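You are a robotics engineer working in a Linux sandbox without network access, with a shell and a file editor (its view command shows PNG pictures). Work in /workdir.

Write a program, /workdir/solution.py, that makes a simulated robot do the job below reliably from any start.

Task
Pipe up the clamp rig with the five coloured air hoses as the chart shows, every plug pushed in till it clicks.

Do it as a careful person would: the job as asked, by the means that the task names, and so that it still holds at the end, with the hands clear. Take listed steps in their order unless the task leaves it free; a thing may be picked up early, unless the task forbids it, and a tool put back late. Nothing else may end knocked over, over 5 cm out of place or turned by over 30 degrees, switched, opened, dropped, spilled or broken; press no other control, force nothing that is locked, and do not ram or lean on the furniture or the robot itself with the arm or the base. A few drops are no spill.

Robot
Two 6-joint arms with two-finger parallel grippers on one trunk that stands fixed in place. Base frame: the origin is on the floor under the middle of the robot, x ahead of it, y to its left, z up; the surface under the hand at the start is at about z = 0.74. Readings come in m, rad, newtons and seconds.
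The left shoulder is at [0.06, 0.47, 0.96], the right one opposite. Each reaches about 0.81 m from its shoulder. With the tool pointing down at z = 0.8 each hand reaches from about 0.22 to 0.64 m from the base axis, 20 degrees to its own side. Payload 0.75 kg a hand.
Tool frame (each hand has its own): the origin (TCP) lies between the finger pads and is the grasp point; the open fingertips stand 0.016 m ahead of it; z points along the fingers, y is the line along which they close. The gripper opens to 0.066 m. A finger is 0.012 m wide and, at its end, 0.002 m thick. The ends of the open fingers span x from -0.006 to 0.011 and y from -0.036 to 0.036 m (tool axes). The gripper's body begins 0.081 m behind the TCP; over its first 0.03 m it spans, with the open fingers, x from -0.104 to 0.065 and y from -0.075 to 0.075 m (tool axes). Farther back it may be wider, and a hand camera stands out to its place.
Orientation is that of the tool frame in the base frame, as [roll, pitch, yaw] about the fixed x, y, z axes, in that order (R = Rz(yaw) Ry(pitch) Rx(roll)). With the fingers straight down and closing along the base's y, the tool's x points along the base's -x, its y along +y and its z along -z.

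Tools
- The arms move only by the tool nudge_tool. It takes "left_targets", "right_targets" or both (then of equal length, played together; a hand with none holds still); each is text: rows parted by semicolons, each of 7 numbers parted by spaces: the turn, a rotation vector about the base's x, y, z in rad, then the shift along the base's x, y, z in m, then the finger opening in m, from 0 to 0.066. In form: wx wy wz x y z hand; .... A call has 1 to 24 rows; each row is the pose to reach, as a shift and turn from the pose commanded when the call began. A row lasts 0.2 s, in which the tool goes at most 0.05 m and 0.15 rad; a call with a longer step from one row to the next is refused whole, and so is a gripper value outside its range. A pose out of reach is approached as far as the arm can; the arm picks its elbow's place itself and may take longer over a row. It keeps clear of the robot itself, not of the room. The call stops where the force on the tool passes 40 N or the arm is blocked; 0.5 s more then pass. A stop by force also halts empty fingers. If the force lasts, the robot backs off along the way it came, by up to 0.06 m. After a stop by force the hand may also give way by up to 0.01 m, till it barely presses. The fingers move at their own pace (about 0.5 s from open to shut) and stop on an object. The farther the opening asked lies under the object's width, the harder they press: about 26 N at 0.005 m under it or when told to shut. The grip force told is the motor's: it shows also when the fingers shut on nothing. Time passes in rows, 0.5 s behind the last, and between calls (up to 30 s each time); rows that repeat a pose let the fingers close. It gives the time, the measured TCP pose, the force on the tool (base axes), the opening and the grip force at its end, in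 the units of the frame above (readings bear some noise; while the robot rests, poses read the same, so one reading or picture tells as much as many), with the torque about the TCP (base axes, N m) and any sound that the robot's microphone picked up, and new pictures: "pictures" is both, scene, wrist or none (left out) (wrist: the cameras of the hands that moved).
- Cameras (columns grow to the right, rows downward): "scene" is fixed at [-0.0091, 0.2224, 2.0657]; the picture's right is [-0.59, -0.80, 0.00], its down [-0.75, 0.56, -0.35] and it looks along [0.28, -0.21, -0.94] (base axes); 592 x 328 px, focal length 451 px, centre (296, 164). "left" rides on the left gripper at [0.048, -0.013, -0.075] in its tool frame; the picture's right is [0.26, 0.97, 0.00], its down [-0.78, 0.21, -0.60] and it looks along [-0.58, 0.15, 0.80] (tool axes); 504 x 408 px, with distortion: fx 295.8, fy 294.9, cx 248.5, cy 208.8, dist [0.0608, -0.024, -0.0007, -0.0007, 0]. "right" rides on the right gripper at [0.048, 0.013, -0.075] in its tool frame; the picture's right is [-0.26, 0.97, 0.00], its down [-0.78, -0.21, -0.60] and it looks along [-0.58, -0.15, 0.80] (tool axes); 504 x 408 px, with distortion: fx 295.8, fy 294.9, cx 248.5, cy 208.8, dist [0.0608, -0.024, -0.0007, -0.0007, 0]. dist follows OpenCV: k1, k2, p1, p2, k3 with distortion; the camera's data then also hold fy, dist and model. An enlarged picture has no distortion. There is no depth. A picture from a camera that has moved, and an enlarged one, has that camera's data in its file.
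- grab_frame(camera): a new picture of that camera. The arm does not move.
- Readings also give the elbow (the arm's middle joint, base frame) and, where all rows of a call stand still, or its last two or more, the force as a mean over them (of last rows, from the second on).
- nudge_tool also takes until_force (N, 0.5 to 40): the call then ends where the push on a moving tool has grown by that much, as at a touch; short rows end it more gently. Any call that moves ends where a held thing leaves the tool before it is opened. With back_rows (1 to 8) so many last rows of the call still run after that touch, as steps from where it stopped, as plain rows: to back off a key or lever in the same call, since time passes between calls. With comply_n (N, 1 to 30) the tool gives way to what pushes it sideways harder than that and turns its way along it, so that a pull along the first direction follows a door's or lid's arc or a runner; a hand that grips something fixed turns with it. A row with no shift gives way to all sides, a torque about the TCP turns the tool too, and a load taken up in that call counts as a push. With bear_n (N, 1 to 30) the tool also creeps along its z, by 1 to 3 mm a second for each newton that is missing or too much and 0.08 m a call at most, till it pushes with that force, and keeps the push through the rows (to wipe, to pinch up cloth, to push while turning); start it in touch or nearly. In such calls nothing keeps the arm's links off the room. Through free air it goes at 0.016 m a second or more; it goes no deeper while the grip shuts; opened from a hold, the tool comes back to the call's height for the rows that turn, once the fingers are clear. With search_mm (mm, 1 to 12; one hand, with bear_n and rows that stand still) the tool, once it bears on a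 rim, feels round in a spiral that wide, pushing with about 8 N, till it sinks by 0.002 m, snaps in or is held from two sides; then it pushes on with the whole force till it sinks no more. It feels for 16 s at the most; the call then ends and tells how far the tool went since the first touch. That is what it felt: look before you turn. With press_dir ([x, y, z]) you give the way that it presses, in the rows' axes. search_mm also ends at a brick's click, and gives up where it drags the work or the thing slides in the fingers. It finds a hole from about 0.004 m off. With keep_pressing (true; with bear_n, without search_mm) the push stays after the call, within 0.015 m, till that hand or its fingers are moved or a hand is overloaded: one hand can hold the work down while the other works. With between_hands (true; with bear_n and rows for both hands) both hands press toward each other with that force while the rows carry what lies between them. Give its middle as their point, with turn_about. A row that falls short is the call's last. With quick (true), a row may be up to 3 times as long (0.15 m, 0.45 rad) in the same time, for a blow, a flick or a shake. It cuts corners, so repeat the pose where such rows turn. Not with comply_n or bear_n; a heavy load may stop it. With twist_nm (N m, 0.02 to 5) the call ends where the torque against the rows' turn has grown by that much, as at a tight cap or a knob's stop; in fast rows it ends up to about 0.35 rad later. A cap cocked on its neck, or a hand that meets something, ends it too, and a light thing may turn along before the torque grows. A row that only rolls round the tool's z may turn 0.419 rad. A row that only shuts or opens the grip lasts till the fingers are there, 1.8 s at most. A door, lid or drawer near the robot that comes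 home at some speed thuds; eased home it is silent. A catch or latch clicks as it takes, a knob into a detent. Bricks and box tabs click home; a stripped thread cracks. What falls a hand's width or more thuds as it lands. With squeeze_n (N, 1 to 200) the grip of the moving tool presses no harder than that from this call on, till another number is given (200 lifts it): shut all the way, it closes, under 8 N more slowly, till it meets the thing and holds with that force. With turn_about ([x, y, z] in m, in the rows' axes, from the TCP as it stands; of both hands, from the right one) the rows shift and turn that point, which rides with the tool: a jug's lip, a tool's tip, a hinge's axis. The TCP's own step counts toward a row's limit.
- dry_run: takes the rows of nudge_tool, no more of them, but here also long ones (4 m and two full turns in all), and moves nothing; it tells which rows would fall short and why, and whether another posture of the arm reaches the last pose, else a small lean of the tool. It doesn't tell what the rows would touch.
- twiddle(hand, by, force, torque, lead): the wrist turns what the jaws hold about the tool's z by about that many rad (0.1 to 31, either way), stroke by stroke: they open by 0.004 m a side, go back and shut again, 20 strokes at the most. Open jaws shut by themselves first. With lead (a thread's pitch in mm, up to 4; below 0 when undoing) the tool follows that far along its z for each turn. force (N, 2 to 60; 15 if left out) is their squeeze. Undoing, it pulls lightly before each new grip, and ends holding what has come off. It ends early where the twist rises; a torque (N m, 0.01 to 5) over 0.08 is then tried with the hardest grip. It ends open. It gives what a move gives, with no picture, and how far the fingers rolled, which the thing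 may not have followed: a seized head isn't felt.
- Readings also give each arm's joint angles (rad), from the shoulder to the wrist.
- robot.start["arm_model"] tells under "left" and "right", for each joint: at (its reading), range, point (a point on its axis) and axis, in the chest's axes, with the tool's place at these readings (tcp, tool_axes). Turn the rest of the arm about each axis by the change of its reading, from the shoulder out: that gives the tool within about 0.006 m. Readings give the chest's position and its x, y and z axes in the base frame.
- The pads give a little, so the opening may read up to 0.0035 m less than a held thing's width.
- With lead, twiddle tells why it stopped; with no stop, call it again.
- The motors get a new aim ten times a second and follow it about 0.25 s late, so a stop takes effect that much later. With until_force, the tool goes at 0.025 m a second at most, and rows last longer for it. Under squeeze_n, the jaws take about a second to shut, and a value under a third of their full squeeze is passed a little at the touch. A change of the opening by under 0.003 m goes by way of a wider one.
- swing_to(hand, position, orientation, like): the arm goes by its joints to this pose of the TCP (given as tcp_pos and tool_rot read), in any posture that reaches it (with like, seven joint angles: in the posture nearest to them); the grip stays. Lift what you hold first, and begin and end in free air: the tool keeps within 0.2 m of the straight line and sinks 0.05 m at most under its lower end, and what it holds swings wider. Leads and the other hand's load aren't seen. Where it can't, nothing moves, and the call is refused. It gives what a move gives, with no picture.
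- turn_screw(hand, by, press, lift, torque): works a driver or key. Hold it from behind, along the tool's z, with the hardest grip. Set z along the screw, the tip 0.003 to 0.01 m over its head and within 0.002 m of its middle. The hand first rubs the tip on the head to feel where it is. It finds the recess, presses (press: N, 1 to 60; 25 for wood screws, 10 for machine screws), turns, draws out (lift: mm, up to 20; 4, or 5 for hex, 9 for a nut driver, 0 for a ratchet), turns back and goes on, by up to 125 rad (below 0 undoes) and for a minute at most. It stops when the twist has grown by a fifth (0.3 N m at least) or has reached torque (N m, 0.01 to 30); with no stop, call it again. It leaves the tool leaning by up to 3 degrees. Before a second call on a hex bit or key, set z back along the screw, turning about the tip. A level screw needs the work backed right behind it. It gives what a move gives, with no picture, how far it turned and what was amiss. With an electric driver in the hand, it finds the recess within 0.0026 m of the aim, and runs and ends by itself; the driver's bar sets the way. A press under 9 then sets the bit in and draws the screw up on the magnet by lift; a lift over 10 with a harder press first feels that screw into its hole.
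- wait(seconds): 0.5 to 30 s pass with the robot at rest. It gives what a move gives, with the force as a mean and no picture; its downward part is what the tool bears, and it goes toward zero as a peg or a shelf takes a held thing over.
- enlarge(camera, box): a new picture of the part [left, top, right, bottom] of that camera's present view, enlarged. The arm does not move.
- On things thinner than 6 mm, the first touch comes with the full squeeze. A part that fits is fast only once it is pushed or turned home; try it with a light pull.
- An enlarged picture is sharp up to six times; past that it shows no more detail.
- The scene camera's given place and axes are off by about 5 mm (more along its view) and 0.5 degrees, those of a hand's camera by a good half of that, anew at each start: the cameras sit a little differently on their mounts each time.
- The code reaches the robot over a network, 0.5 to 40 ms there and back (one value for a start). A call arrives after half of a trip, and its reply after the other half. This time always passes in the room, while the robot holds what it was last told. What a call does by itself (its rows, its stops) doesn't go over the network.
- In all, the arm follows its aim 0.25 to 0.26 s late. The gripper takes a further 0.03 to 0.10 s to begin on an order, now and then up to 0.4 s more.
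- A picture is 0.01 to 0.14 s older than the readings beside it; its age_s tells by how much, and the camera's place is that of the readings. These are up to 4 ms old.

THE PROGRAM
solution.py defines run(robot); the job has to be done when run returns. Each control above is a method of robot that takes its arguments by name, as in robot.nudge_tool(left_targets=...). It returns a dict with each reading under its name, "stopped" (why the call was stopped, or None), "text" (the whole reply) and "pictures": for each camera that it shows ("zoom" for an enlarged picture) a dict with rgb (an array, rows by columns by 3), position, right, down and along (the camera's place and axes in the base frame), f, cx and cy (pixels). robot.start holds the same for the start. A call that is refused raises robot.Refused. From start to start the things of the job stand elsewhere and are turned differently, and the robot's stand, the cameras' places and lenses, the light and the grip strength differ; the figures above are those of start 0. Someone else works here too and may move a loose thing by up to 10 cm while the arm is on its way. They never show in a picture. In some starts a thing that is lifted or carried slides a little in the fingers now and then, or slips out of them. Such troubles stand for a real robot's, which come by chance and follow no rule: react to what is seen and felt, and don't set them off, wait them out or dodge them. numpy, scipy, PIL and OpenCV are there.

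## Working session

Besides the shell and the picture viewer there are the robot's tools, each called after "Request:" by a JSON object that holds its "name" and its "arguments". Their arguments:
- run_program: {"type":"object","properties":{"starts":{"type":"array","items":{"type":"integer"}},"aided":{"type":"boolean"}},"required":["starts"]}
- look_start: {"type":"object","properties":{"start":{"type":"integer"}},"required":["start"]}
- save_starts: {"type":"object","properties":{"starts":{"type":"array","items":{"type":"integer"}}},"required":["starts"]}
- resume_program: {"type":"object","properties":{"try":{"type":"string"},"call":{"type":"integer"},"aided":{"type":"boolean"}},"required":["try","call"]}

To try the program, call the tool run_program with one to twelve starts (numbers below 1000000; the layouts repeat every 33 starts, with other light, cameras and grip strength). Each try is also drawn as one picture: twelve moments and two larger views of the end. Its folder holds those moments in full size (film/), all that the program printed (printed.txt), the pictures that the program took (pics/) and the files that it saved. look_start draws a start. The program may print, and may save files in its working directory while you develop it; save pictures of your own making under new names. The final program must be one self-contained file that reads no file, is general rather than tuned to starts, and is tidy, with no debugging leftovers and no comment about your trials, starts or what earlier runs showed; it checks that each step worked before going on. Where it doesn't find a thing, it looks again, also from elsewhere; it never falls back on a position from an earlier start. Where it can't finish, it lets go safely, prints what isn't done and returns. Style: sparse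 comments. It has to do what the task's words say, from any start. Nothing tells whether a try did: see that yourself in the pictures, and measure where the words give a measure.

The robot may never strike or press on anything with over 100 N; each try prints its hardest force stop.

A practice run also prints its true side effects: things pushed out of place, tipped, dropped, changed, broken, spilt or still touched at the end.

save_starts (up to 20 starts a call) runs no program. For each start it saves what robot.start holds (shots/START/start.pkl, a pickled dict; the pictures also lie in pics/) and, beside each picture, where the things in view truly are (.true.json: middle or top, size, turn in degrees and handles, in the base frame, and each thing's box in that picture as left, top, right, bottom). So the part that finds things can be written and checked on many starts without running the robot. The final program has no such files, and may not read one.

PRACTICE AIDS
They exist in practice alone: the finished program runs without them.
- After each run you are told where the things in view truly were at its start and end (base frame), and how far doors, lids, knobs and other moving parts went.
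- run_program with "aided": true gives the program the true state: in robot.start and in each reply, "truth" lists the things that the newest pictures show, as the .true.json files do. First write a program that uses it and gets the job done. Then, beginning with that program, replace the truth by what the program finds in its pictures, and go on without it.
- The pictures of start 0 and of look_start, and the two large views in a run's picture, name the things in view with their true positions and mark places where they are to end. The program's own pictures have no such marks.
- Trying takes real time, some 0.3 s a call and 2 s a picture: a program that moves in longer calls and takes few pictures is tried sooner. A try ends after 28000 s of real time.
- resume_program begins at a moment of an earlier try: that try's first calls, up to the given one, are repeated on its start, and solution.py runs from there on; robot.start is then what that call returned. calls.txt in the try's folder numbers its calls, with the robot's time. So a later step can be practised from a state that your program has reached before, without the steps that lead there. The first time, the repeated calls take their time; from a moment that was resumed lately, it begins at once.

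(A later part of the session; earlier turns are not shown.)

```bash
cd /workdir; cat runs/010*/log.txt | cut -c1-450; ls runs/010*/pics | grep png | tr '\n' ' '
```

```text
[10] 0.0010676477531481564
[12] [1.5 1.7 2.9] [-1.7, -0.9, 1.4] 0.0002 [([0.54, -0.066, 0.799], 110)]
[13] [2.7 2.5 4.4] [-3.3, -2.3, 3.5] 0.0002 [([0.54, -0.066, 0.799], 110)]
[14] [3.  3.1 2.8] [-2.6, -3.1, 4.3] 0.0002 [([0.54, -0.066, 0.799], 110)]
[15] [ 2.9  2.9 -0.6] [-3.3, -2.3, 4.3] 0.0002 [([0.54, -0.066, 0.799], 110)]
[16] [ 2.8  3.  -4.6] [-2.5, -3.2, 5.2] 0.0002 [([0.54, -0.066, 0.799], 110)]
[17] [ 3.3  2.6 -8.2] [-1.3, -2.1, 4.0] 0.0002 [([0.54, -0.066, 0.799], 110)]
[18] [  3.3   2.7 -11.2] [-1.6, -1.0, 3.7] 0.0002 [([0.54, -0.066, 0.799], 110)]
[19] [  2.9   2.1 -17.2] [-2.3, -3.0, 3.7] 0.0002 [([0.54, -0.066, 0.799], 110)]
[20] [  2.3   2.8 -20.3] [-2.1, -1.7, 3.7] 0.0002 [([0.54, -0.066, 0.799], 110)]
[21] [  2.3   2.7 -23.4] [-5.0, -5.0, 7.1] 0.0002 [([0.54, -0.066, 0.799], 110)]
[22] [  2.9   2.7 -23.9] [-11.3, -10.8, 14.2] 0.0002 [([0.54, -0.066, 0.799], 110)]
[23] [  3.4   2.9 -24.2] [-22.3, -19.9, 24.4] 0.0002 [([0.54, -0.066, 0.799], 110)]
[24]    reply nudge_tool stopped in row 2 (right hand): the force on the tool passed its limit at 50 N (the readings are from after the stop); the commanded pose is now the measured one ['stops so far: 1, the hardest at 50 N', 'stopped in row 2 (right hand): the force on the tool passed its limit at 50 N (the readings are from after the stop); the commanded pose is now the measured one']
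[24] [  3.    1.9 -24.3] [-5.4, -6.4, 7.7] 0.0002 [([0.54, -0.066, 0.799], 110)]
[25]    reply nudge_tool None ['stops so far: 1, the hardest at 50 N']
[25] [  3.    2.  -23.3] [-8.6, -7.7, 6.7] 0.0002 [([0.54, -0.066, 0.799], 110)]
[26]    true [0.54, -0.066, 0.799] 162.0 110
[26]    true [0.496, -0.039, 0.8] 142.0 90
[28]    reply nudge_tool None ['stops so far: 1, the hardest at 50 N']
[29]    reply nudge_tool stopped in row 3 (right hand): the force on the tool passed its limit at 47 N (the readings are from after the stop); the commanded pose is now the measured one ['stops so far: 2, the hardest at 50 N', 'stopped in row 3 (right hand): the force on the tool passed its limit at 47 N (the readings are from after the stop); the commanded pose is now the measured one']
065_scene.png 066_left.png 067_right.png 077_right.png 078_right.png 079_right.png 080_right.png 081_right.png 083_right.png 084_right.png 085_right.png 086_right.png 087_right.png 088_right.png 090_right.png 091_right.png 092_right.png 093_right.png 094_scene.png 095_right.png 
```

```bash
cd /workdir; ls; ls src dev runs; wc -l src/*.py dev/*.py
```

```text
dev
pics
runs
shots
solution.py
src
start0
dev:
ba.pkl
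base.py
cal0.pkl
cal13.pkl
cal8.pkl
e1.py
e2.py
e3.py
e4.py
e5.py
e6.py
e7.py
hook.py
kin.py
lib.py
rings.py
sh.py
sheet.py
sub.py
t1.py
t10.py
t2.py
t3.py
t4.py
t5.py
t6.py
t7.py
t8.py
t9.py
v

runs:
002_start1
004_start0
005_start15
005_start25
006_start15
007_start0
007_start13
007_start8
008_start13
009_start15
010_start15

src:
a_geom.py
b_calib.py
c_motion.py
d_survey.py
  113 src/a_geom.py
  235 src/b_calib.py
  201 src/c_motion.py
   64 src/d_survey.py
   61 dev/base.py
   14 dev/e1.py
   19 dev/e2.py
   25 dev/e3.py
   23 dev/e4.py
   26 dev/e5.py
   36 dev/e6.py
   16 dev/e7.py
   22 dev/hook.py
   37 dev/kin.py
   23 dev/lib.py
   21 dev/rings.py
   14 dev/sh.py
   17 dev/sheet.py
    0 dev/sub.py
   11 dev/t1.py
   11 dev/t10.py
   12 dev/t2.py
   60 dev/t3.py
   32 dev/t4.py
   12 dev/t5.py
   30 dev/t6.py
   25 dev/t7.py
   17 dev/t8.py
   31 dev/t9.py
 1208 total
```

```bash
cd /workdir; cat src/a_geom.py src/b_calib.py
```

```text
"""Pipes up the clamp rig: five air hoses, ten push-in plugs."""
import copy
import itertools

import cv2
import numpy as np
from scipy.optimize import least_squares
from scipy.spatial.transform import Rotation

# ---------------------------------------------------------------- geometry

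HANDS = ("left", "right")
UP = np.array([0.0, 0.0, 1.0])
TABLE = 0.74
PORT_Z = TABLE + 0.052

# Sockets in the rig's own frame: origin at port 2, x away from the robot.
PORTS = {name: np.array(mm) / 1000.0 for name, mm in {
    "S": (0, 180, 10), "P": (0, 96, 0), "1": (0, 48, 0), "2": (0, 0, 0), "3": (0, -48, 0), "4": (0, -96, 0),
    "A": (-108, 122, 0), "B": (-108, 68, 0), "C": (-108, -23, 0), "D": (-108, -77, 0)}.items()}
SOCKETS = np.array(list(PORTS.values()))


def unit(v):
    v = np.asarray(v, float)
    return v / (np.linalg.norm(v, axis=-1, keepdims=True) + 1e-12)


def norm(v):
    return float(np.linalg.norm(v))


def turn(vector):
    return cv2.Rodrigues(np.asarray(vector, float))[0]


def turn_of(R):
    return Rotation.from_matrix(R).as_rotvec()


def rot_z(a):
    c, s = np.cos(a), np.sin(a)
    return np.array([[c, -s, 0], [s, c, 0], [0, 0, 1.0]])


def rot_y(a):
    c, s = np.cos(a), np.sin(a)
    return np.array([[c, 0, s], [0, 1.0, 0], [-s, 0, c]])


def heading(a):
    return np.array([np.cos(a), np.sin(a), 0.0])


def angle_between(a, b):
    return float(np.arccos(np.clip(unit(a) @ unit(b), -1, 1)))


def frame(z, x_hint):
    z = unit(z)
    x = unit(x_hint - z * (z @ x_hint))
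    return np.column_stack([x, np.cross(z, x), z])


# ---------------------------------------------------------------- arm model

MIRROR = {"left": -1, "right": 1}
UPPER_ARM, FOREARM, HAND, KNEE = 0.30594, 0.3, 0.1997, 0.1974
Q_LOW = np.array([-3.054, -1.815, 0.035, -3.054, -1.832, -3.054])
Q_HIGH = np.array([3.054, 1.2217, 3.106, 3.054, 2.199, 3.054])


def shoulder(hand):
    return np.array([0.06, -0.47 * MIRROR[hand], 0.96])


def chain(hand, q):
    """Elbow, wrist, tool point and tool axes at these joint angles."""
    s = MIRROR[hand]
    base = rot_z(s * q[0])
    elbow = shoulder(hand) + UPPER_ARM * (base @ rot_y(q[1] + KNEE))[:, 2]
    fore = base @ rot_y(q[1] + q[2])
    wrist = elbow + FOREARM * fore[:, 2]
    R = fore @ rot_z(s * q[3]) @ rot_y(q[4]) @ rot_z(s * q[5])
    return elbow, wrist, wrist + HAND * R[:, 2], R


def fk(hand, q):
    return chain(hand, q)[2:]


def ik(hand, p, R, margin=0.06, slack=0.008):
    """Joint angles for a tool pose, elbow up and wrist unflipped; None if out of range."""
    s = MIRROR[hand]
    w = p - HAND * R[:, 2] - shoulder(hand)
    r = np.hypot(w[0], w[1])
    d = np.hypot(r, w[2])
    if not 0.1 < d < UPPER_ARM + FOREARM - slack:
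        return None
    azimuth = np.arctan2(w[1], w[0])
    t1 = np.arctan2(r, w[2]) - np.arccos(min(1.0, (d * d + UPPER_ARM ** 2 - FOREARM ** 2) / (2 * d * UPPER_ARM)))
    t2 = np.arctan2(r - UPPER_ARM * np.sin(t1), w[2] - UPPER_ARM * np.cos(t1))
    M = (rot_z(azimuth) @ rot_y(t2)).T @ R
    q = np.array([s * azimuth, t1 - KNEE, t2 - t1 + KNEE, s * np.arctan2(M[1, 2], M[0, 2]),
                  np.arccos(np.clip(M[2, 2], -1, 1)), s * np.arctan2(M[2, 1], -M[2, 0])])
    return q if np.all(q > Q_LOW + margin) and np.all(q < Q_HIGH - margin) else None


def jacobian(hand, q):
    p, R = fk(hand, q)
    moved = [fk(hand, q + 1e-5 * e) for e in np.eye(6)]
    return np.array([np.r_[p1 - p, (R1 @ R.T)[[2, 0, 1], [1, 2, 0]]] for p1, R1 in moved]).T / 1e-5


# ---------------------------------------------------------------- pictures and calibration

class Calibration:
    """The rig's place, and for each arm: joint offsets, camera shift and turn, fingertip shift."""

    SPREAD = np.r_[np.radians([1.0, 1.0, 1.0, 3.0, 2.0, 1.5]), [0.004] * 3, [0.005] * 3, [0.0007] * 3]

    def __init__(self):
        self.rig = None
        self.error = {hand: np.zeros(15) for hand in HANDS}
        self.mount = {}
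        self.marks = []

    def to_world(self, points, rig=None):
        x, y, yaw = self.rig if rig is None else rig
        return np.asarray(points) @ rot_z(yaw).T + [x, y, PORT_Z]

    def port(self, name):
        return self.to_world(PORTS[name])

    def fit(self):
        def residuals(x):
            errors = dict(zip(HANDS, x[3:].reshape(2, 15)))
            out = [errors[hand] / self.SPREAD for hand in HANDS]
            for view, points, pixels, sigma, on_hand in self.marks:
                e = errors[view.hand]
                if on_hand:
                    seen = view.project(view.tool_to_world(points, e), e)
                else:
                    seen = view.project(self.to_world(points, x[:3]), e)
                out.append((seen - pixels).ravel() / sigma)
            return np.concatenate(out)

        x = np.r_[self.rig, self.error["left"], self.error["right"]]
        x = least_squares(residuals, x, loss="soft_l1", f_scale=2.0, x_scale=0.01, max_nfev=12).x
        self.rig = x[:3]
        self.error = dict(zip(HANDS, x[3:].reshape(2, 15)))


class View:
    """One picture of a hand camera, with the means to go between it and the room."""

    def __init__(self, cal, hand, pic, q, opening, gain=1.0):
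        self.cal, self.hand, self.q, self.opening = cal, hand, q, opening
        self.rgb = pic["rgb"].astype(np.float32) * gain
        self.size = np.array(self.rgb.shape[1::-1])
        self.f = np.array([pic["f"], pic.get("fy", pic["f"])])
        self.centre = np.array([pic["cx"], pic["cy"]])
        self.dist = np.array(pic.get("dist", np.zeros(5)), float)
        u, _, vt = np.linalg.svd(np.column_stack([pic["right"], pic["down"], pic["along"]]))
        p, R = fk(hand, q)
        self.mount = cal.mount.setdefault(hand, (R.T @ (pic["position"] - p), R.T @ u @ vt))
        R = u @ vt @ self.mount[1].T
        exact = ik(hand, pic["position"] - R @ self.mount[0], R, -0.1, 0.0)
        if exact is not None and abs(q[4]) > 0.05 and norm(exact - q) < 0.1:
            self.q = exact
        self.key = None

    def pose(self, error=None):
        """Camera place and axes, then tool place and axes, as they truly are."""
        e = self.cal.error[self.hand] if error is None else error
        if e.tobytes() != self.key:
            p, R = fk(self.hand, self.q + e[:6])
            self.key = e.tobytes()
            self._pose = p + R @ (self.mount[0] + e[6:9]), R @ turn(e[9:12]) @ self.mount[1], p + R @ e[12:], R
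        return self._pose

    @property
    def eye(self):
        return self.pose()[0]

    def tool_to_world(self, points, error=None):
        _, _, p, R = self.pose(error)
        return np.asarray(points) @ R.T + p

    def depth(self, points):
        eye, C = self.pose()[:2]
        return (points - eye) @ C[:, 2]

    def project(self, points, error=None):
        eye, C = self.pose(error)[:2]
        X = (points - eye) @ C
        xy = np.clip(X[..., :2] / np.maximum(X[..., 2:], 1e-4), -1.5, 1.5)
        k1, k2, p1, p2, k3 = self.dist
        x, y = xy[..., 0], xy[..., 1]
        r2 = x * x + y * y
        g = 1 + r2 * (k1 + r2 * (k2 + r2 * k3))
        xy = np.stack([x * g + 2 * p1 * x * y + p2 * (r2 + 2 * x * x), y * g + p1 * (r2 + 2 * y * y) + 2 * p2 * x * y], -1)
        return np.where(X[..., 2:] > 1e-3, xy * self.f + self.centre - PIXEL_SHIFT, -1e4)

    def rays(self, pixels):
        K = np.array([[self.f[0], 0, self.centre[0]], [0, self.f[1], self.centre[1]], [0, 0, 1]])
        xy = cv2.undistortPoints(np.asarray(pixels, float).reshape(-1, 1, 2) + PIXEL_SHIFT, K, self.dist)[:, 0]
        return unit(np.c_[xy, np.ones(len(xy))] @ self.pose()[1].T)

    def on_level(self, pixels, z):
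        d = self.rays(pixels)
        return self.eye + d * ((z - self.eye[2]) / np.minimum(d[:, 2], -1e-3))[:, None]

    def inside(self, pixels, border=2):
        return np.all((pixels >= border) & (pixels <= self.size - 1 - border), axis=-1)

    def sample(self, points, image=None):
        return sample(self.rgb if image is None else image, self.project(points))


PIXEL_SHIFT = 0.5


def sample(image, pixels):
    flat = pixels.reshape(-1, 2).astype(np.float32)
    count = len(flat)
    flat = np.pad(flat, ((0, -count % 1024), (0, 0))).reshape(-1, 1024, 2)
    out = cv2.remap(image, flat, None, cv2.INTER_LINEAR, borderMode=cv2.BORDER_REPLICATE)
    return out.reshape(-1, *image.shape[2:])[:count].reshape(pixels.shape[:-1] + image.shape[2:])


def yellowness(rgb):
    return ((rgb[..., 0] + rgb[..., 1]) / 2 - rgb[..., 2]) / (rgb.mean(-1) + 30)


def brass_rings(view):
    """Pixel centres of the closed brass rings in a picture."""
    y = yellowness(cv2.GaussianBlur(view.rgb, (0, 0), 0.6))
    y -= np.median(y)
    found = []
    for level in (0.16, 0.11, 0.23):
        mask = (y > level).astype(np.uint8)
        count, labels, stats, _ = cv2.connectedComponentsWithStats(mask)
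        for i in range(1, count):
            x0, y0, w, h, area = stats[i]
            if area < 15 or max(w, h) > 70:
                continue
            hull = cv2.convexHull(np.argwhere(labels[y0:y0 + h, x0:x0 + w] == i)[:, ::-1].astype(np.float32))
            if len(hull) < 6:
                continue
            (u, v), (a, b), _ = cv2.fitEllipse(hull)
            disc = np.pi * a * b / 4
            c = np.array([u + x0, v + y0])
            if abs(cv2.contourArea(hull) / (disc + 1e-6) - 0.96) > 0.08 or not 0.4 * disc < area < 1.05 * disc:
                continue
            if view.inside(c) and not mask[round(c[1]), round(c[0])] and all(norm(c - o) > 4 for o in found):
                found.append(c)
    return np.array(found).reshape(-1, 2)


def match_rig(view):
    """Which ring is which socket, by the pattern alone: (rig pose, socket numbers, pixels) or None."""
    pixels = brass_rings(view)
    if len(pixels) < 6:
        return None
    seen = view.on_level(pixels, PORT_Z)[:, :2] @ [1, 1j]
    model = SOCKETS[:, :2] @ [1, 1j]
    best = []
    for (a, b), (i, j) in itertools.product(itertools.combinations(range(len(seen)), 2), itertools.permutations(range(10), 2)):
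        k = (seen[b] - seen[a]) / (model[j] - model[i])
        if abs(model[j] - model[i]) < 0.09 or abs(abs(k) - 1) > 0.15 or abs(np.angle(k)) > 0.8:
            continue
        gaps = np.abs(seen[:, None] - (seen[a] + k * (model - model[i])))
        best.append((np.exp(-(gaps.min(0) / 0.012) ** 2).sum(), k, seen[a] - k * model[i], gaps))
    if not best:
        return None
    _, k, origin, gaps = max(best, key=lambda b: b[0])
    ids = np.flatnonzero(gaps.min(0) < 0.016)
    if len(ids) < 6 or np.sum(ids >= 6) < 2:
        return None
    return np.array([origin.real, origin.imag, np.angle(k)]), ids, pixels[gaps.argmin(0)[ids]]


def find_socket(view, centre, reach=0.005):
    """Pixel of the socket expected near this point, by template in the block's top plane; or None."""
    step = 0.0004
    n, m = 28, int(reach / step) + 1
    ticks = np.arange(-n - m, n + m + 1) * step
    away = unit((centre - view.eye) * [1, 1, 0] + [1e-6, 0, 0])
    grid = centre + ticks[:, None, None] * away + ticks[None, :, None] * np.cross(UP, away)
    if not view.inside(view.project(grid[m:-m:n, m:-m:n]), -3).all():
        return None
    patch = view.sample(grid)
    r = np.hypot(*np.meshgrid(ticks[m:-m], ticks[m:-m]))
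    blur = 0.9 * view.depth(centre) / view.f[0] / step
    slant = max(0.2, -unit(centre - view.eye)[2])
    scores = []
    for image, shape in ((yellowness(patch), (r > 0.0052) & (r < 0.0083)), (-patch.mean(2), r < 0.0036)):
        template = cv2.GaussianBlur(shape.astype(np.float32), (0, 0), sigmaX=blur, sigmaY=blur / slant)
        crop = slice(None) if len(scores) == 0 else slice(n - 14, -(n - 14))
        scores.append(cv2.matchTemplate(np.ascontiguousarray(image[crop, crop]), template[crop, crop], cv2.TM_CCOEFF_NORMED))
    score = scores[0] + 0.4 * np.maximum(scores[1], 0)
    i, j = np.unravel_index(score.argmax(), score.shape)
    if scores[0][i, j] < 0.68 or min(i, j) == 0 or max(i, j) == 2 * m:
        return None
    di, dj = peak_offset(score[i - 1:i + 2, j]), peak_offset(score[i, j - 1:j + 2])
    return view.project(centre + step * ((i + di - m) * away + (j + dj - m) * np.cross(UP, away)))


def peak_offset(three):
    a, b, c = three
    return float(np.clip(0.5 * (a - c) / min(a - 2 * b + c, -1e-9), -0.5, 0.5))


def note_sockets(view, reach=0.005):
    """Adds the sockets that show in this picture to the calibration; returns how many."""
    found = [(s, find_socket(view, view.cal.to_world(s), reach)) for s in SOCKETS]
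    found = [(s, pixel) for s, pixel in found if pixel is not None]
    if found:
        view.cal.marks.append((view, np.array([s for s, _ in found]), np.array([p for _, p in found]), 0.7, False))
    return len(found)


# Outline of a fingertip as its camera sees it: tool x, y beyond the pad, tool z.
FINGERTIP = np.array([[13.6, 11.3, -10], [7.9, 0.25, 16], [-2.1, 0.1, 16], [-11.3, 2.6, -10]]) / 1000


def note_fingertips(views):
    """Adds the fingertips, seen in several pictures with the same opening, to the calibration."""
    view = views[0]
    grey = np.log(np.percentile([v.rgb.mean(2) for v in views], 70, axis=0).astype(np.float32) + 10)
    grey = cv2.GaussianBlur(grey, (0, 0), 1.2)
    slope = np.dstack([cv2.Sobel(grey, -1, 1, 0), cv2.Sobel(grey, -1, 0, 1)])
    for side in (1, -1):
        corners = (FINGERTIP + [0, view.opening / 2, 0]) * [1, side, 1]
        u = view.project(view.tool_to_world(corners))
        steps = np.linspace(0.05, 0.45, 10)[:, None]
        edges = [(u[1] + steps * (u[0] - u[1]), u[1] - u[0]), (u[1] + (0.1 + 1.6 * steps) * (u[2] - u[1]), u[2] - u[1]),
                 (u[2] + steps * (u[3] - u[2]), u[3] - u[2])]
        shift = np.zeros(2)
        for span, step in ((36, 1.5), (1.5, 0.25)):
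            shifts = shift + np.array(list(itertools.product(np.arange(-span, span + 0.01, step), repeat=2)))
            scores = [np.maximum(sample(slope, shifts[:, None] + at) @ (side * unit([-d[1], d[0]])), 0).mean(1) for at, d in edges]
            total = np.prod(scores, axis=0)
            shift = shifts[total.argmax()]
        if total.max() > 0.1:
            view.cal.marks.append((view, corners[1:3], u[1:3] + shift, 0.5, True))
```

```bash
cd /workdir; cat src/c_motion.py src/d_survey.py dev/hook.py dev/lib.py dev/sh.py dev/e6.py dev/e7.py
```

```text
# ---------------------------------------------------------------- moving

WIDE = 0.066


class Halt(Exception):
    """A move was stopped, refused or out of reach."""


class Arm:
    """One arm. Its joints stick within a band round their command; the band is learnt and made up for."""

    def __init__(self, station, hand):
        self.station, self.hand = station, hand
        self.band = np.array([0.0025, 0.017, 0.008, 0.003, 0.003, 0.003])
        self.sag = np.array([0.0, -0.014, 0.0, 0.0, -0.012, 0.0])
        self.opening = min(WIDE, self.width)
        self.command = self.read() + self.sag

    def reading(self, name):
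        return self.station.state[f"{self.hand}_{name}"]

    @property
    def width(self):
        return self.reading("width")

    @property
    def error(self):
        return self.station.cal.error[self.hand]

    def read(self):
        q = np.array(self.reading("joint angles"))[[0, 1, 3, 4, 5, 6]]
        R = Rotation.from_euler("xyz", self.reading("tool_rot")).as_matrix()
        exact = ik(self.hand, np.array(self.reading("tcp_pos")), R, -0.1, 0.0)
        return exact if exact is not None and q[4] > 0.2 and norm(exact - q) < 0.05 else q

    def pose_at(self, q):
        p, R = fk(self.hand, q + self.error[:6])
        return p + R @ self.error[12:], R

    def pose(self):
        return self.pose_at(self.read())

    def solve(self, p, R, margin=0.06, slack=0.008):
        """The joint readings at which the fingers truly have this pose."""
        q = ik(self.hand, p - R @ self.error[12:], R, -0.1, slack)
        if q is None:
            return None
        q = q - self.error[:6]
        return q if np.all(q > Q_LOW + margin) and np.all(q < Q_HIGH - margin) else None

    def line(self, p, R, step=0.02, start=None):
        """Joint waypoints of a straight move; None if part of it is out of reach."""
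        p0, R0 = self.pose() if start is None else start
        spin = turn_of(R @ R0.T)
        n = max(1, int(np.ceil(max(norm(p - p0) / step, norm(spin) / (step * 5)))))
        path = [self.solve(p0 + (p - p0) * k / n, turn(spin * k / n) @ R0, 0.01, 0.002) for k in range(1, n + 1)]
        return None if any(q is None for q in path) else path

    def commands(self, path):
        """Commands that lead the joints along this path in spite of their stickiness, and how each ends up loaded."""
        q = self.read()
        load = np.clip((self.command - q - self.sag) / self.band, -1, 1)
        out = []
        for goal in path:
            load = np.clip(load + (goal - q) / 0.0012, -1, 1)
            q = goal
            out.append(goal + self.sag + load * self.band)
        return out

    def learn(self, before, path):
        q = self.read()
        lag = self.command - q
        last = path[-1] - (path[-2] if len(path) > 1 else before)
        moved = (np.abs(last) > 0.002) & ((q - before) * last > 0) & (np.abs(q - before) > 0.0015)
        self.sag = np.where(moved, lag - np.sign(last) * self.band, np.clip(self.sag, lag - self.band, lag + self.band))

    def rebase(self):
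        self.command = self.read() + self.sag

    def follow(self, path, opening=None, **options):
        return self.station.follow({self: path}, {self: opening}, **options)

    def move(self, p, R=None, opening=None, step=0.02, **options):
        path = self.line(p, self.pose()[1] if R is None else R, step)
        if path is None:
            raise Halt(f"the {self.hand} arm can't reach that far")
        return self.follow(path, opening, **options)

    def settle(self, p, R, within=0.001, step=0.01, tries=4):
        """Moves to a pose and corrects till the readings are this near to it."""
        for k in range(tries + 1):
            p1, R1 = self.pose()
            miss = norm(p1 - p) + 0.02 * norm(turn_of(R1 @ R.T))
            if miss < within or k == tries:
                return miss
            self.move(p, R, step=step)

    def grip(self, opening, rows=2, **options):
        self.opening = opening
        return self.station.act("nudge_tool", **{f"{self.hand}_targets": ";".join([f"0 0 0 0 0 0 {opening:.4f}"] * rows)}, **options)

    def sight(self, q=None):
        """What the camera covers at these joint angles, without a new picture."""
        view = copy.copy(self.lens)
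        view.q, view.key = self.read() if q is None else q, None
        return view

    def look(self, at=None, zoom=1.0):
        """A picture from this hand; with zoom, an enlargement round the point `at`."""
        station = self.station
        if zoom > 1:
            whole = self.sight()
            half = whole.size / zoom / 2
            middle = np.clip(whole.project(at), half, whole.size - half)
            box = [int(x) for x in (*(middle - half), *(middle + half))]
            pic = station.act("enlarge", camera=self.hand, box=box)["pictures"]["zoom"]
        else:
            pic = station.act("grab_frame", camera=self.hand)["pictures"][self.hand]
        return View(station.cal, self.hand, pic, self.read(), self.width, station.gain[self.hand])

    def aimed(self, eye, target, up, pitch=0.0):
        """The tool pose that puts the camera at `eye`, with `target` that far (rad) above the picture's middle."""
        offset, C = self.station.cal.mount[self.hand]
        W = frame(target - eye, np.cross(target - eye, up))
        W = turn(-pitch * W[:, 0]) @ W
        R = W @ C.T
        return eye - R @ offset, R


class Station:
    """The robot with what is known of it."""

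    def __init__(self, robot):
        self.robot, self.state = robot, robot.start
        self.cal = Calibration()
        self.gain = {hand: np.ones(3, np.float32) for hand in HANDS}
        self.arms = {hand: Arm(self, hand) for hand in HANDS}
        for hand, arm in self.arms.items():
            pic = robot.start["pictures"].get(hand) or self.act("grab_frame", camera=hand)["pictures"][hand]
            arm.lens = View(self.cal, hand, pic, arm.read(), arm.width)

    def act(self, name, **arguments):
        try:
            reply = getattr(self.robot, name)(**arguments)
        except self.robot.Refused as refusal:
            raise Halt(f"{name} was refused: {refusal}") from None
        if "left_tcp_pos" in reply:
            self.state = reply
        return reply

    def follow(self, paths, openings=None, may_stop=False, **options):
        """Plays joint paths on one or both arms. Raises Halt at a stop, unless one is expected."""
        count = max(len(path) for path in paths.values())
        before = {arm: arm.read() for arm in paths}
        tracks = {}
        for arm, path in paths.items():
            if openings and openings.get(arm) is not None:
                arm.opening = openings[arm]
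            tracks[arm] = np.array([arm.command] + arm.commands(path))

        def at(arm, s):
            track = tracks[arm]
            x = s * (len(track) - 1)
            i = min(int(x), len(track) - 2)
            return track[i] + (x - i) * (track[i + 1] - track[i])

        def too_long(s0, s1):
            ends = [(fk(arm.hand, at(arm, s0)), fk(arm.hand, at(arm, s1))) for arm in paths]
            return max(max(norm(a[0] - b[0]) / 0.047, norm(turn_of(a[1] @ b[1].T)) / 0.14) for a, b in ends)

        marks = []
        for k in range(count):
            parts = int(too_long(k / count, (k + 1) / count) * 1.05) + 1
            marks += [(k + (i + 1) / parts) / count for i in range(parts)]
        for first in range(0, len(marks), 24):
            chunk, targets = marks[first:first + 24], {}
            for arm in paths:
                p0, R0 = fk(arm.hand, arm.command)
                poses = [fk(arm.hand, at(arm, s)) for s in chunk]
                targets[f"{arm.hand}_targets"] = ";".join(
                    " ".join(f"{x:.5f}" for x in (*turn_of(R @ R0.T), *(p - p0), arm.opening)) for p, R in poses)
            reply = self.act("nudge_tool", **targets, **options)
            if reply["stopped"]:
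                for arm in paths:
                    arm.rebase()
                if may_stop:
                    return reply
                raise Halt(f"a move was stopped: {reply['stopped']}")
            for arm in paths:
                arm.command = at(arm, chunk[-1])
        for arm, path in paths.items():
            arm.learn(before[arm], path)
        return reply


def joint_line(q0, q1, step=0.12):
    n = int(np.abs(q1 - q0).max() / step) + 1
    return [q0 + (q1 - q0) * k / n for k in range(1, n + 1)]


# ---------------------------------------------------------------- first look round

DOWN = np.diag([-1.0, 1.0, -1.0])


def park_pose(hand):
    return np.array([0.30, -0.40 * MIRROR[hand], 1.06]), DOWN


def white_balance(views):
    pixels = np.concatenate([v.rgb[::6, ::6].reshape(-1, 3) for v in views])
    level = pixels.mean(1)
    plain = pixels[(level > np.percentile(level, 45)) & (np.ptp(pixels, axis=1) < 0.35 * level)]
    return (150 / np.median(plain, axis=0)).astype(np.float32)


def calibrate(station):
    """Finds the rig, and from pictures of its sockets the errors of both arms and cameras."""
    cal = station.cal
    for arm in station.arms.values():
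        arm.move(arm.pose()[0] * [1, 1, 0] + [0, 0, 1.06], opening=WIDE, step=0.04)
        arm.follow(joint_line(arm.read(), arm.solve(*park_pose(arm.hand))))
    for hand, arm in station.arms.items():
        side, views = -MIRROR[hand], []
        for guess in ([cal.to_world([-0.05, 0.03, 0])] if cal.rig is not None else []) + [
                np.array([x, y, PORT_Z]) for x in (0.46, 0.38, 0.54) for y in (-0.03, 0.08, -0.14)]:
            q = arm.solve(*arm.aimed(guess + [-0.14, 0.06 * side, 0.30], guess, -UP, 0.42))
            if q is None:
                continue
            arm.follow(joint_line(arm.read(), q))
            views.append(arm.look())
            station.gain[hand] = station.gain[hand] * white_balance(views[-1:])
            views[-1].rgb *= white_balance(views[-1:])
            match = match_rig(views[-1])
            if match:
                break
        else:
            raise Halt("the rig wasn't found")
        if cal.rig is None:
            cal.rig = match[0]
        cal.marks.append((views[-1], SOCKETS[match[1]], match[2], 1.0, False))
        cal.fit()
        middle = cal.to_world([-0.05, 0.03, 0])
        for bearing, height, away, roll in ((190, 0.20, 0.13, -1.0), (150, 0.17, 0.19, -0.5), (100, 0.17, 0.19, 0.0),
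                                            (120, 0.20, 0.13, 0.9), (170, 0.20, 0.15, 1.1)):
            eye = middle + away * heading(np.radians(bearing) * side) + height * UP
            q = arm.solve(*arm.aimed(eye, middle, turn(unit(middle - eye) * roll * side) @ -UP, 0.3), 0.1)
            if q is not None and q[4] > 0.2:
                arm.follow(joint_line(arm.read(), q))
                views.append(arm.look())
                match = match_rig(views[-1])
                if match:
                    cal.marks.append((views[-1], SOCKETS[match[1]], match[2], 1.0, False))
                else:
                    note_sockets(views[-1], 0.012)
                cal.fit()
        cal.marks = [m for m in cal.marks if m[0].hand != hand]
        for view in views:
            note_sockets(view)
        note_fingertips(views)
        cal.fit()
        arm.follow(joint_line(arm.read(), arm.solve(*park_pose(hand))))


import pickle, time, traceback
np.set_printoptions(precision=4,suppress=True,linewidth=220)
LOG=[]
def log(*a):
    with open('log.txt','a') as f: print(f'[{len(LOG)-1}]',*a,file=f)
class Tap:
    def __init__(s,robot):
        s._r=robot; s.start=robot.start; s.Refused=robot.Refused; s.f=open('log.pkl','wb'); s.keep('start',{},robot.start)
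    def keep(s,name,k,r):
        LOG.append(name); pickle.dump((name,k,r),s.f); s.f.flush()
    def __getattr__(s,name):
        def call(**k):
            try: r=getattr(s._r,name)(**k)
            except s.Refused as e: log('REFUSED',name,e); raise
            s.keep(name,k,r)
            extra=[l for l in r['text'].split('\n') if not l.startswith(('left','right','chest','t:','taken')) and 'f, cx and cy' not in l]
            if r.get('stopped') or extra: log('   reply',name,r.get('stopped'),extra)
            return r
        return call
def mm(v): return np.round(np.asarray(v)*1e3,1)
def dg(v): return np.round(np.degrees(v),1)
import pickle,glob,sys,time,os
for f in sorted(glob.glob('/workdir/src/*.py')): exec(compile(open(f).read(),f,'exec'))
exec(open('/workdir/dev/sheet.py').read().split("if __name__")[0])
np.set_printoptions(precision=4,suppress=True,linewidth=200)
def u8(a): return np.clip(a,0,255).astype(np.uint8)
def jq(r,h): return np.array(r[h+'_joint angles'])[[0,1,3,4,5,6]]
def load(run):
    f=open(sorted(glob.glob(f'/workdir/runs/{run}*/log.pkl'))[-1],'rb'); L=[]
    while True:
        try: L.append(pickle.load(f))
        except EOFError: return L
def mm(v): return np.round(np.asarray(v)*1e3,1)
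def dg(v): return np.round(np.degrees(v),1)
def views(run,calfile='cal.pkl'):
    L=load(run); d=sorted(glob.glob(f'/workdir/runs/{run}*'))[-1]
    cal=Calibration(); cal.rig,cal.error,cal.mount,gain=pickle.load(open(calfile if '/' in calfile else d+'/'+calfile,'rb'))[:4]
    V={}; st=None
    for i,(n,k,r) in enumerate(L):
        if 'left_tcp_pos' in r: st=r
        for c,pic in r.get('pictures',{}).items():
            h=k.get('camera') if c=='zoom' else c
            if h in HANDS: V[i]=View(cal,h,pic,jq(st,h),st[h+'_width'],gain[h]); V[i].truth=r.get('truth')
    return L,cal,V
import sys,cv2,numpy as np,glob
sys.path.insert(0,'/workdir/dev')
from sheet import sheet
# usage: sh.py run cols scale name1 name2 ...
run=sys.argv[1]; cols=int(sys.argv[2]); sc=float(sys.argv[3])
d=sorted(glob.glob(f'/workdir/runs/{run}*'))[-1]
ims=[]
for n in sys.argv[4:]:
    for f in sorted(glob.glob(f'{d}/pics/{n}*.png')+glob.glob(f'{d}/{n}*.png')+glob.glob(f'{d}/{n}*.jpg')):
        im=cv2.imread(f)[...,::-1].copy()
        im=cv2.resize(im,None,fx=sc,fy=sc,interpolation=cv2.INTER_AREA if sc<1 else cv2.INTER_CUBIC)
        cv2.putText(im,f.split('/')[-1][:-4],(5,18),0,0.55,(255,0,255),2)
        ims.append(im)
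sheet(ims,cols,'/workdir/dev/v/s.png'); print(len(ims))
def tr(r,col):
    for t in r.get('truth',[]):
        if t['name']==col+' hose plug': log('   true',t['centre'],t['yaw'],t['tilt'])
def run(robot):
    st=Station(Tap(robot)); calibrate(st); cal=st.cal
    log(cal.rig)
    for h,e in cal.error.items(): log(h,dg(e[:6]),mm(e[6:9]),dg(e[9:12]),mm(e[12:]))
    for v,P,px,_,on in cal.marks: log(v.hand,len(P),np.round(v.q,1),np.round(np.abs(v.project(v.tool_to_world(P) if on else cal.to_world(P))-px).max(),1))
    pickle.dump((cal.rig,cal.error,cal.mount,st.gain),open('cal.pkl','wb'))
    arm=st.arms['right']
    pl=[t for t in robot.start['truth'] if t['name']=='yellow hose plug']
    t=pl[0]; c=np.array(t['centre']); d=heading(np.radians(t['yaw'])); al=np.radians(46)
    z=d*np.cos(al)-UP*np.sin(al); R=frame(z,d); g=c-d*0.008-R@[.003,0,.009]
    arm.follow(joint_line(arm.read(),arm.solve(g-z*.06+UP*.04,R)),.032)
    for k in (.03,0):
        for i in range(3):
            arm.move(g-z*k,R,step=.01); log(k,mm(arm.pose()[0]-g+z*k),dg(turn_of(arm.pose()[1]@R.T)),mm(arm.sag))
        arm.look(); arm.look(c,2.5)
    arm.grip(0,4); log(arm.width,arm.reading('finger_force')); arm.look(c,2.5)
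    arm.move(g+UP*.15); 
    az=np.radians(-135); R2=frame(-heading(az)*np.sin(al)-UP*np.cos(al),-UP)
    P=cal.port('2'); g2=P+UP*.028-R2@[.003,0,.009]
    arm.follow(joint_line(arm.read(),arm.solve(g2+UP*.18,R2)))
    for k in (.03,.006):
        for i in range(3):
            arm.move(g2+UP*k,R2,step=.01); log(k,mm(arm.pose()[0]-g2-UP*k),dg(turn_of(arm.pose()[1]@R2.T)),mm(arm.sag))
        arm.look(); tr(st.act('grab_frame',camera='scene'),'yellow'); log(P)
    pickle.dump((arm.command,arm.sag,g2,R2),open('arm.pkl','wb'))
    log('READY')
    for i in range(12):
        r=st.act('nudge_tool',right_targets='0 0 0 0 0 -0.002 0;0 0 0 0 0 -0.004 0',pictures='wrist' if i%3==2 else 'none')
        log(mm(arm.pose()[0]-g2),arm.reading('force'),arm.width); tr(r,'yellow')
        if 'click' in r['text']: break
    tr(st.act('grab_frame',camera='scene'),'yellow'); arm.look()
    arm.rebase(); arm.grip(.03); arm.move(g2-R2[:,2]*.08); arm.look(); tr(st.act('grab_frame',camera='scene'),'yellow')
    st.act('enlarge',camera='scene',box=[200,90,400,230])
def tr(r,col):
    for t in r.get('truth',[]):
        if t['name']==col+' hose plug': log('   true',t['centre'],t['yaw'],t['tilt'])
def run(robot):
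    st=Station(Tap(robot)); cal=st.cal; D='/workdir/runs/009_start15/'
    cal.rig,cal.error,cal.mount,st.gain=pickle.load(open(D+'cal.pkl','rb'))
    arm=st.arms['right']; arm.command,arm.sag,g2,R2=pickle.load(open(D+'arm.pkl','rb'))
    g2=g2+[-.0035,-.0015,0]
    arm.settle(g2+UP*.012,R2); log(arm.settle(g2+UP*.002,R2,.0007)); arm.look()
    for i in range(14):
        r=st.act('nudge_tool',right_targets='0 0 0 0 0 -0.002 0;0 0 0 0 0 -0.004 0',pictures='wrist')
        log(mm(arm.pose()[0]-g2),arm.reading('force'),arm.width,[(t['centre'],t['tilt']) for t in r['truth'] if t['name']=='yellow hose plug'][:1])
        if 'click' in r['text']: log(r['text'][-300:],{k:v for k,v in r.items() if not k.startswith(('left','right','pict','text','truth'))}); break
    tr(st.act('grab_frame',camera='scene'),'yellow'); arm.look()
    arm.rebase(); arm.grip(.03); arm.move(g2-R2[:,2]*.08); arm.look(); tr(st.act('grab_frame',camera='scene'),'yellow')
    st.act('enlarge',camera='scene',box=[200,90,400,230])
```

```bash
cd /workdir; sed -i "s/^    g2=g2+\[-.0035,-.0015,0\]/    arm.opening=0; g2=g2+[-.0035,-.0015,0]/" dev/e7.py; cat src/*.py dev/hook.py dev/e7.py > solution.py; grep -n "arm.opening=0" solution.py; sed -n 50,58p runs/009_start15/calls.txt | cut -c1-200
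```

```text
643:    arm.opening=0; g2=g2+[-.0035,-.0015,0]
50 78.2 s nudge_tool
51 78.9 s nudge_tool
52 78.9 s grab_frame
53 79.0 s grab_frame
54 79.9 s nudge_tool
55 80.8 s nudge_tool
56 81.7 s nudge_tool
57 82.7 s nudge_tool
58 83.6 s nudge_tool
```

Request:
{"name": "resume_program", "arguments": {"try": "runs/009_start15", "call": 53, "aided": true}}

```text
start 15: the program ran to its end; ended at 102 s after 32 calls; force stops 0; side effects: none; picture: runs/011_start15/film.png
truly, at the start (base frame, m): red air hose middle [0.378, -0.298, 0.744]; red hose plug middle [0.276, -0.342, 0.747], turned -167.0 degrees; red hose plug middle [0.267, -0.301, 0.747], turned -167.0 degrees; blue air hose middle [0.512, 0.275, 0.744]; blue hose plug middle [0.4, 0.264, 0.747], turned 174.0 degrees; blue hose plug middle [0.404, 0.306, 0.747], turned 176.0 degrees; yellow air hose middle [0.428, -0.464, 0.744]; yellow hose plug middle [0.323, -0.422, 0.747], turned 147.0 degrees; yellow hose plug middle [0.346, -0.387, 0.747], turned 148.0 degrees; green air hose middle [0.385, 0.165, 0.744]; green hose plug middle [0.274, 0.192, 0.747], turned 145.0 degrees; green hose plug middle [0.299, 0.226, 0.747], turned 144.0 degrees; white air hose middle [0.317, -0.069, 0.744]; white hose plug middle [0.284, 0.038, 0.747], turned 95.0 degrees; white hose plug middle [0.325, 0.042, 0.747], turned 97.0 degrees
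truly, at the end (base frame, m): red air hose middle [0.378, -0.298, 0.744]; red hose plug middle [0.276, -0.342, 0.747], turned -167.0 degrees; red hose plug middle [0.267, -0.301, 0.747], turned -167.0 degrees; blue air hose middle [0.512, 0.275, 0.744]; blue hose plug middle [0.4, 0.264, 0.747], turned 174.0 degrees; blue hose plug middle [0.404, 0.306, 0.747], turned 176.0 degrees; yellow air hose middle [0.36, -0.061, 0.78]; yellow hose plug middle [0.475, -0.074, 0.799], turned 93.0 degrees; yellow hose plug middle [0.461, -0.081, 0.761], turned 79.0 degrees; green air hose middle [0.385, 0.165, 0.744]; green hose plug middle [0.274, 0.192, 0.747], turned 145.0 degrees; green hose plug middle [0.299, 0.226, 0.747], turned 144.0 degrees; white air hose middle [0.317, -0.069, 0.744]; white hose plug middle [0.284, 0.038, 0.747], turned 95.0 degrees; white hose plug middle [0.325, 0.042, 0.747], turned 97.0 degrees; hose chart middle [0.804, -0.112, 0.873], turned -96.0 degrees
```

```bash
cd /workdir; cat runs/011_start15/log.txt; ls runs/011_start15/pics | head -50
```

```text
[10] 0.0011080355068584153
[12] [-0.   0.4  1.7] [4.5, 2.3, -2.7] 0.0156 [([0.516, -0.085, 0.816], 2)]
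[13] [0.6 1.2 2.7] [2.5, 1.0, -1.6] 0.0156 [([0.517, -0.084, 0.817], 1)]
[14] [1.1 1.5 3.3] [0.7, 0.5, 0.7] 0.0156 [([0.518, -0.083, 0.818], 1)]
[15] [1.8 2.1 4.3] [-2.0, -0.3, 2.6] 0.0156 [([0.519, -0.083, 0.819], 1)]
[16] [1.8 1.9 0.1] [-1.5, -2.2, 3.1] 0.0156 [([0.518, -0.083, 0.814], 1)]
[17] [ 2.   1.9 -2.9] [-2.3, -2.1, 3.5] 0.0156 [([0.519, -0.083, 0.812], 1)]
[18] [ 2.8  2.5 -2.3] [-1.4, -2.3, 5.6] 0.0156 [([0.519, -0.083, 0.812], 2)]
[19] [ 3.4  2.7 -3.5] [-5.7, -5.6, 10.1] 0.0156 [([0.52, -0.082, 0.811], 5)]
[20] [ 3.6  2.6 -6.5] [-4.2, -2.3, 8.9] 0.0156 [([0.52, -0.082, 0.808], 10)]
[21] [ 4.2  3.3 -6.8] [-3.3, -3.2, 10.8] 0.0156 [([0.521, -0.082, 0.808], 14)]
[22] [ 4.8  4.3 -7.4] [-5.5, -4.0, 14.7] 0.0156 [([0.522, -0.081, 0.807], 17)]
[23] [ 5.1  4.4 -9.2] [-6.2, -6.8, 16.9] 0.0156 [([0.523, -0.081, 0.806], 21)]
[24] [  6.6   4.4 -10.1] [-8.2, -7.3, 17.8] 0.0156 [([0.523, -0.08, 0.805], 25)]
[25] [  6.9   5.2 -11. ] [-9.6, -10.8, 21.4] 0.0155 [([0.524, -0.08, 0.805], 28)]
[26]    true [0.524, -0.08, 0.805] 48.0 28
[26]    true [0.494, -0.072, 0.805] 15.0 60
[31]    true [0.484, -0.077, 0.8] 87.0 84
[31]    true [0.462, -0.08, 0.76] 75.0 86
066_scene.json
066_scene.png
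067_left.json
067_left.png
068_right.json
068_right.png
078_right.json
078_right.png
079_right.json
079_right.png
080_right.json
080_right.png
081_right.json
081_right.png
082_right.json
082_right.png
083_right.json
083_right.png
085_right.json
085_right.png
086_right.json
086_right.png
087_right.json
087_right.png
088_right.json
088_right.png
089_right.json
089_right.png
090_right.json
090_right.png
092_right.json
092_right.png
093_right.json
093_right.png
094_right.json
094_right.png
095_scene.json
095_scene.png
096_right.json
096_right.png
099_right.json
099_right.png
100_scene.json
100_scene.png
101_zoom.json
101_zoom.png
```

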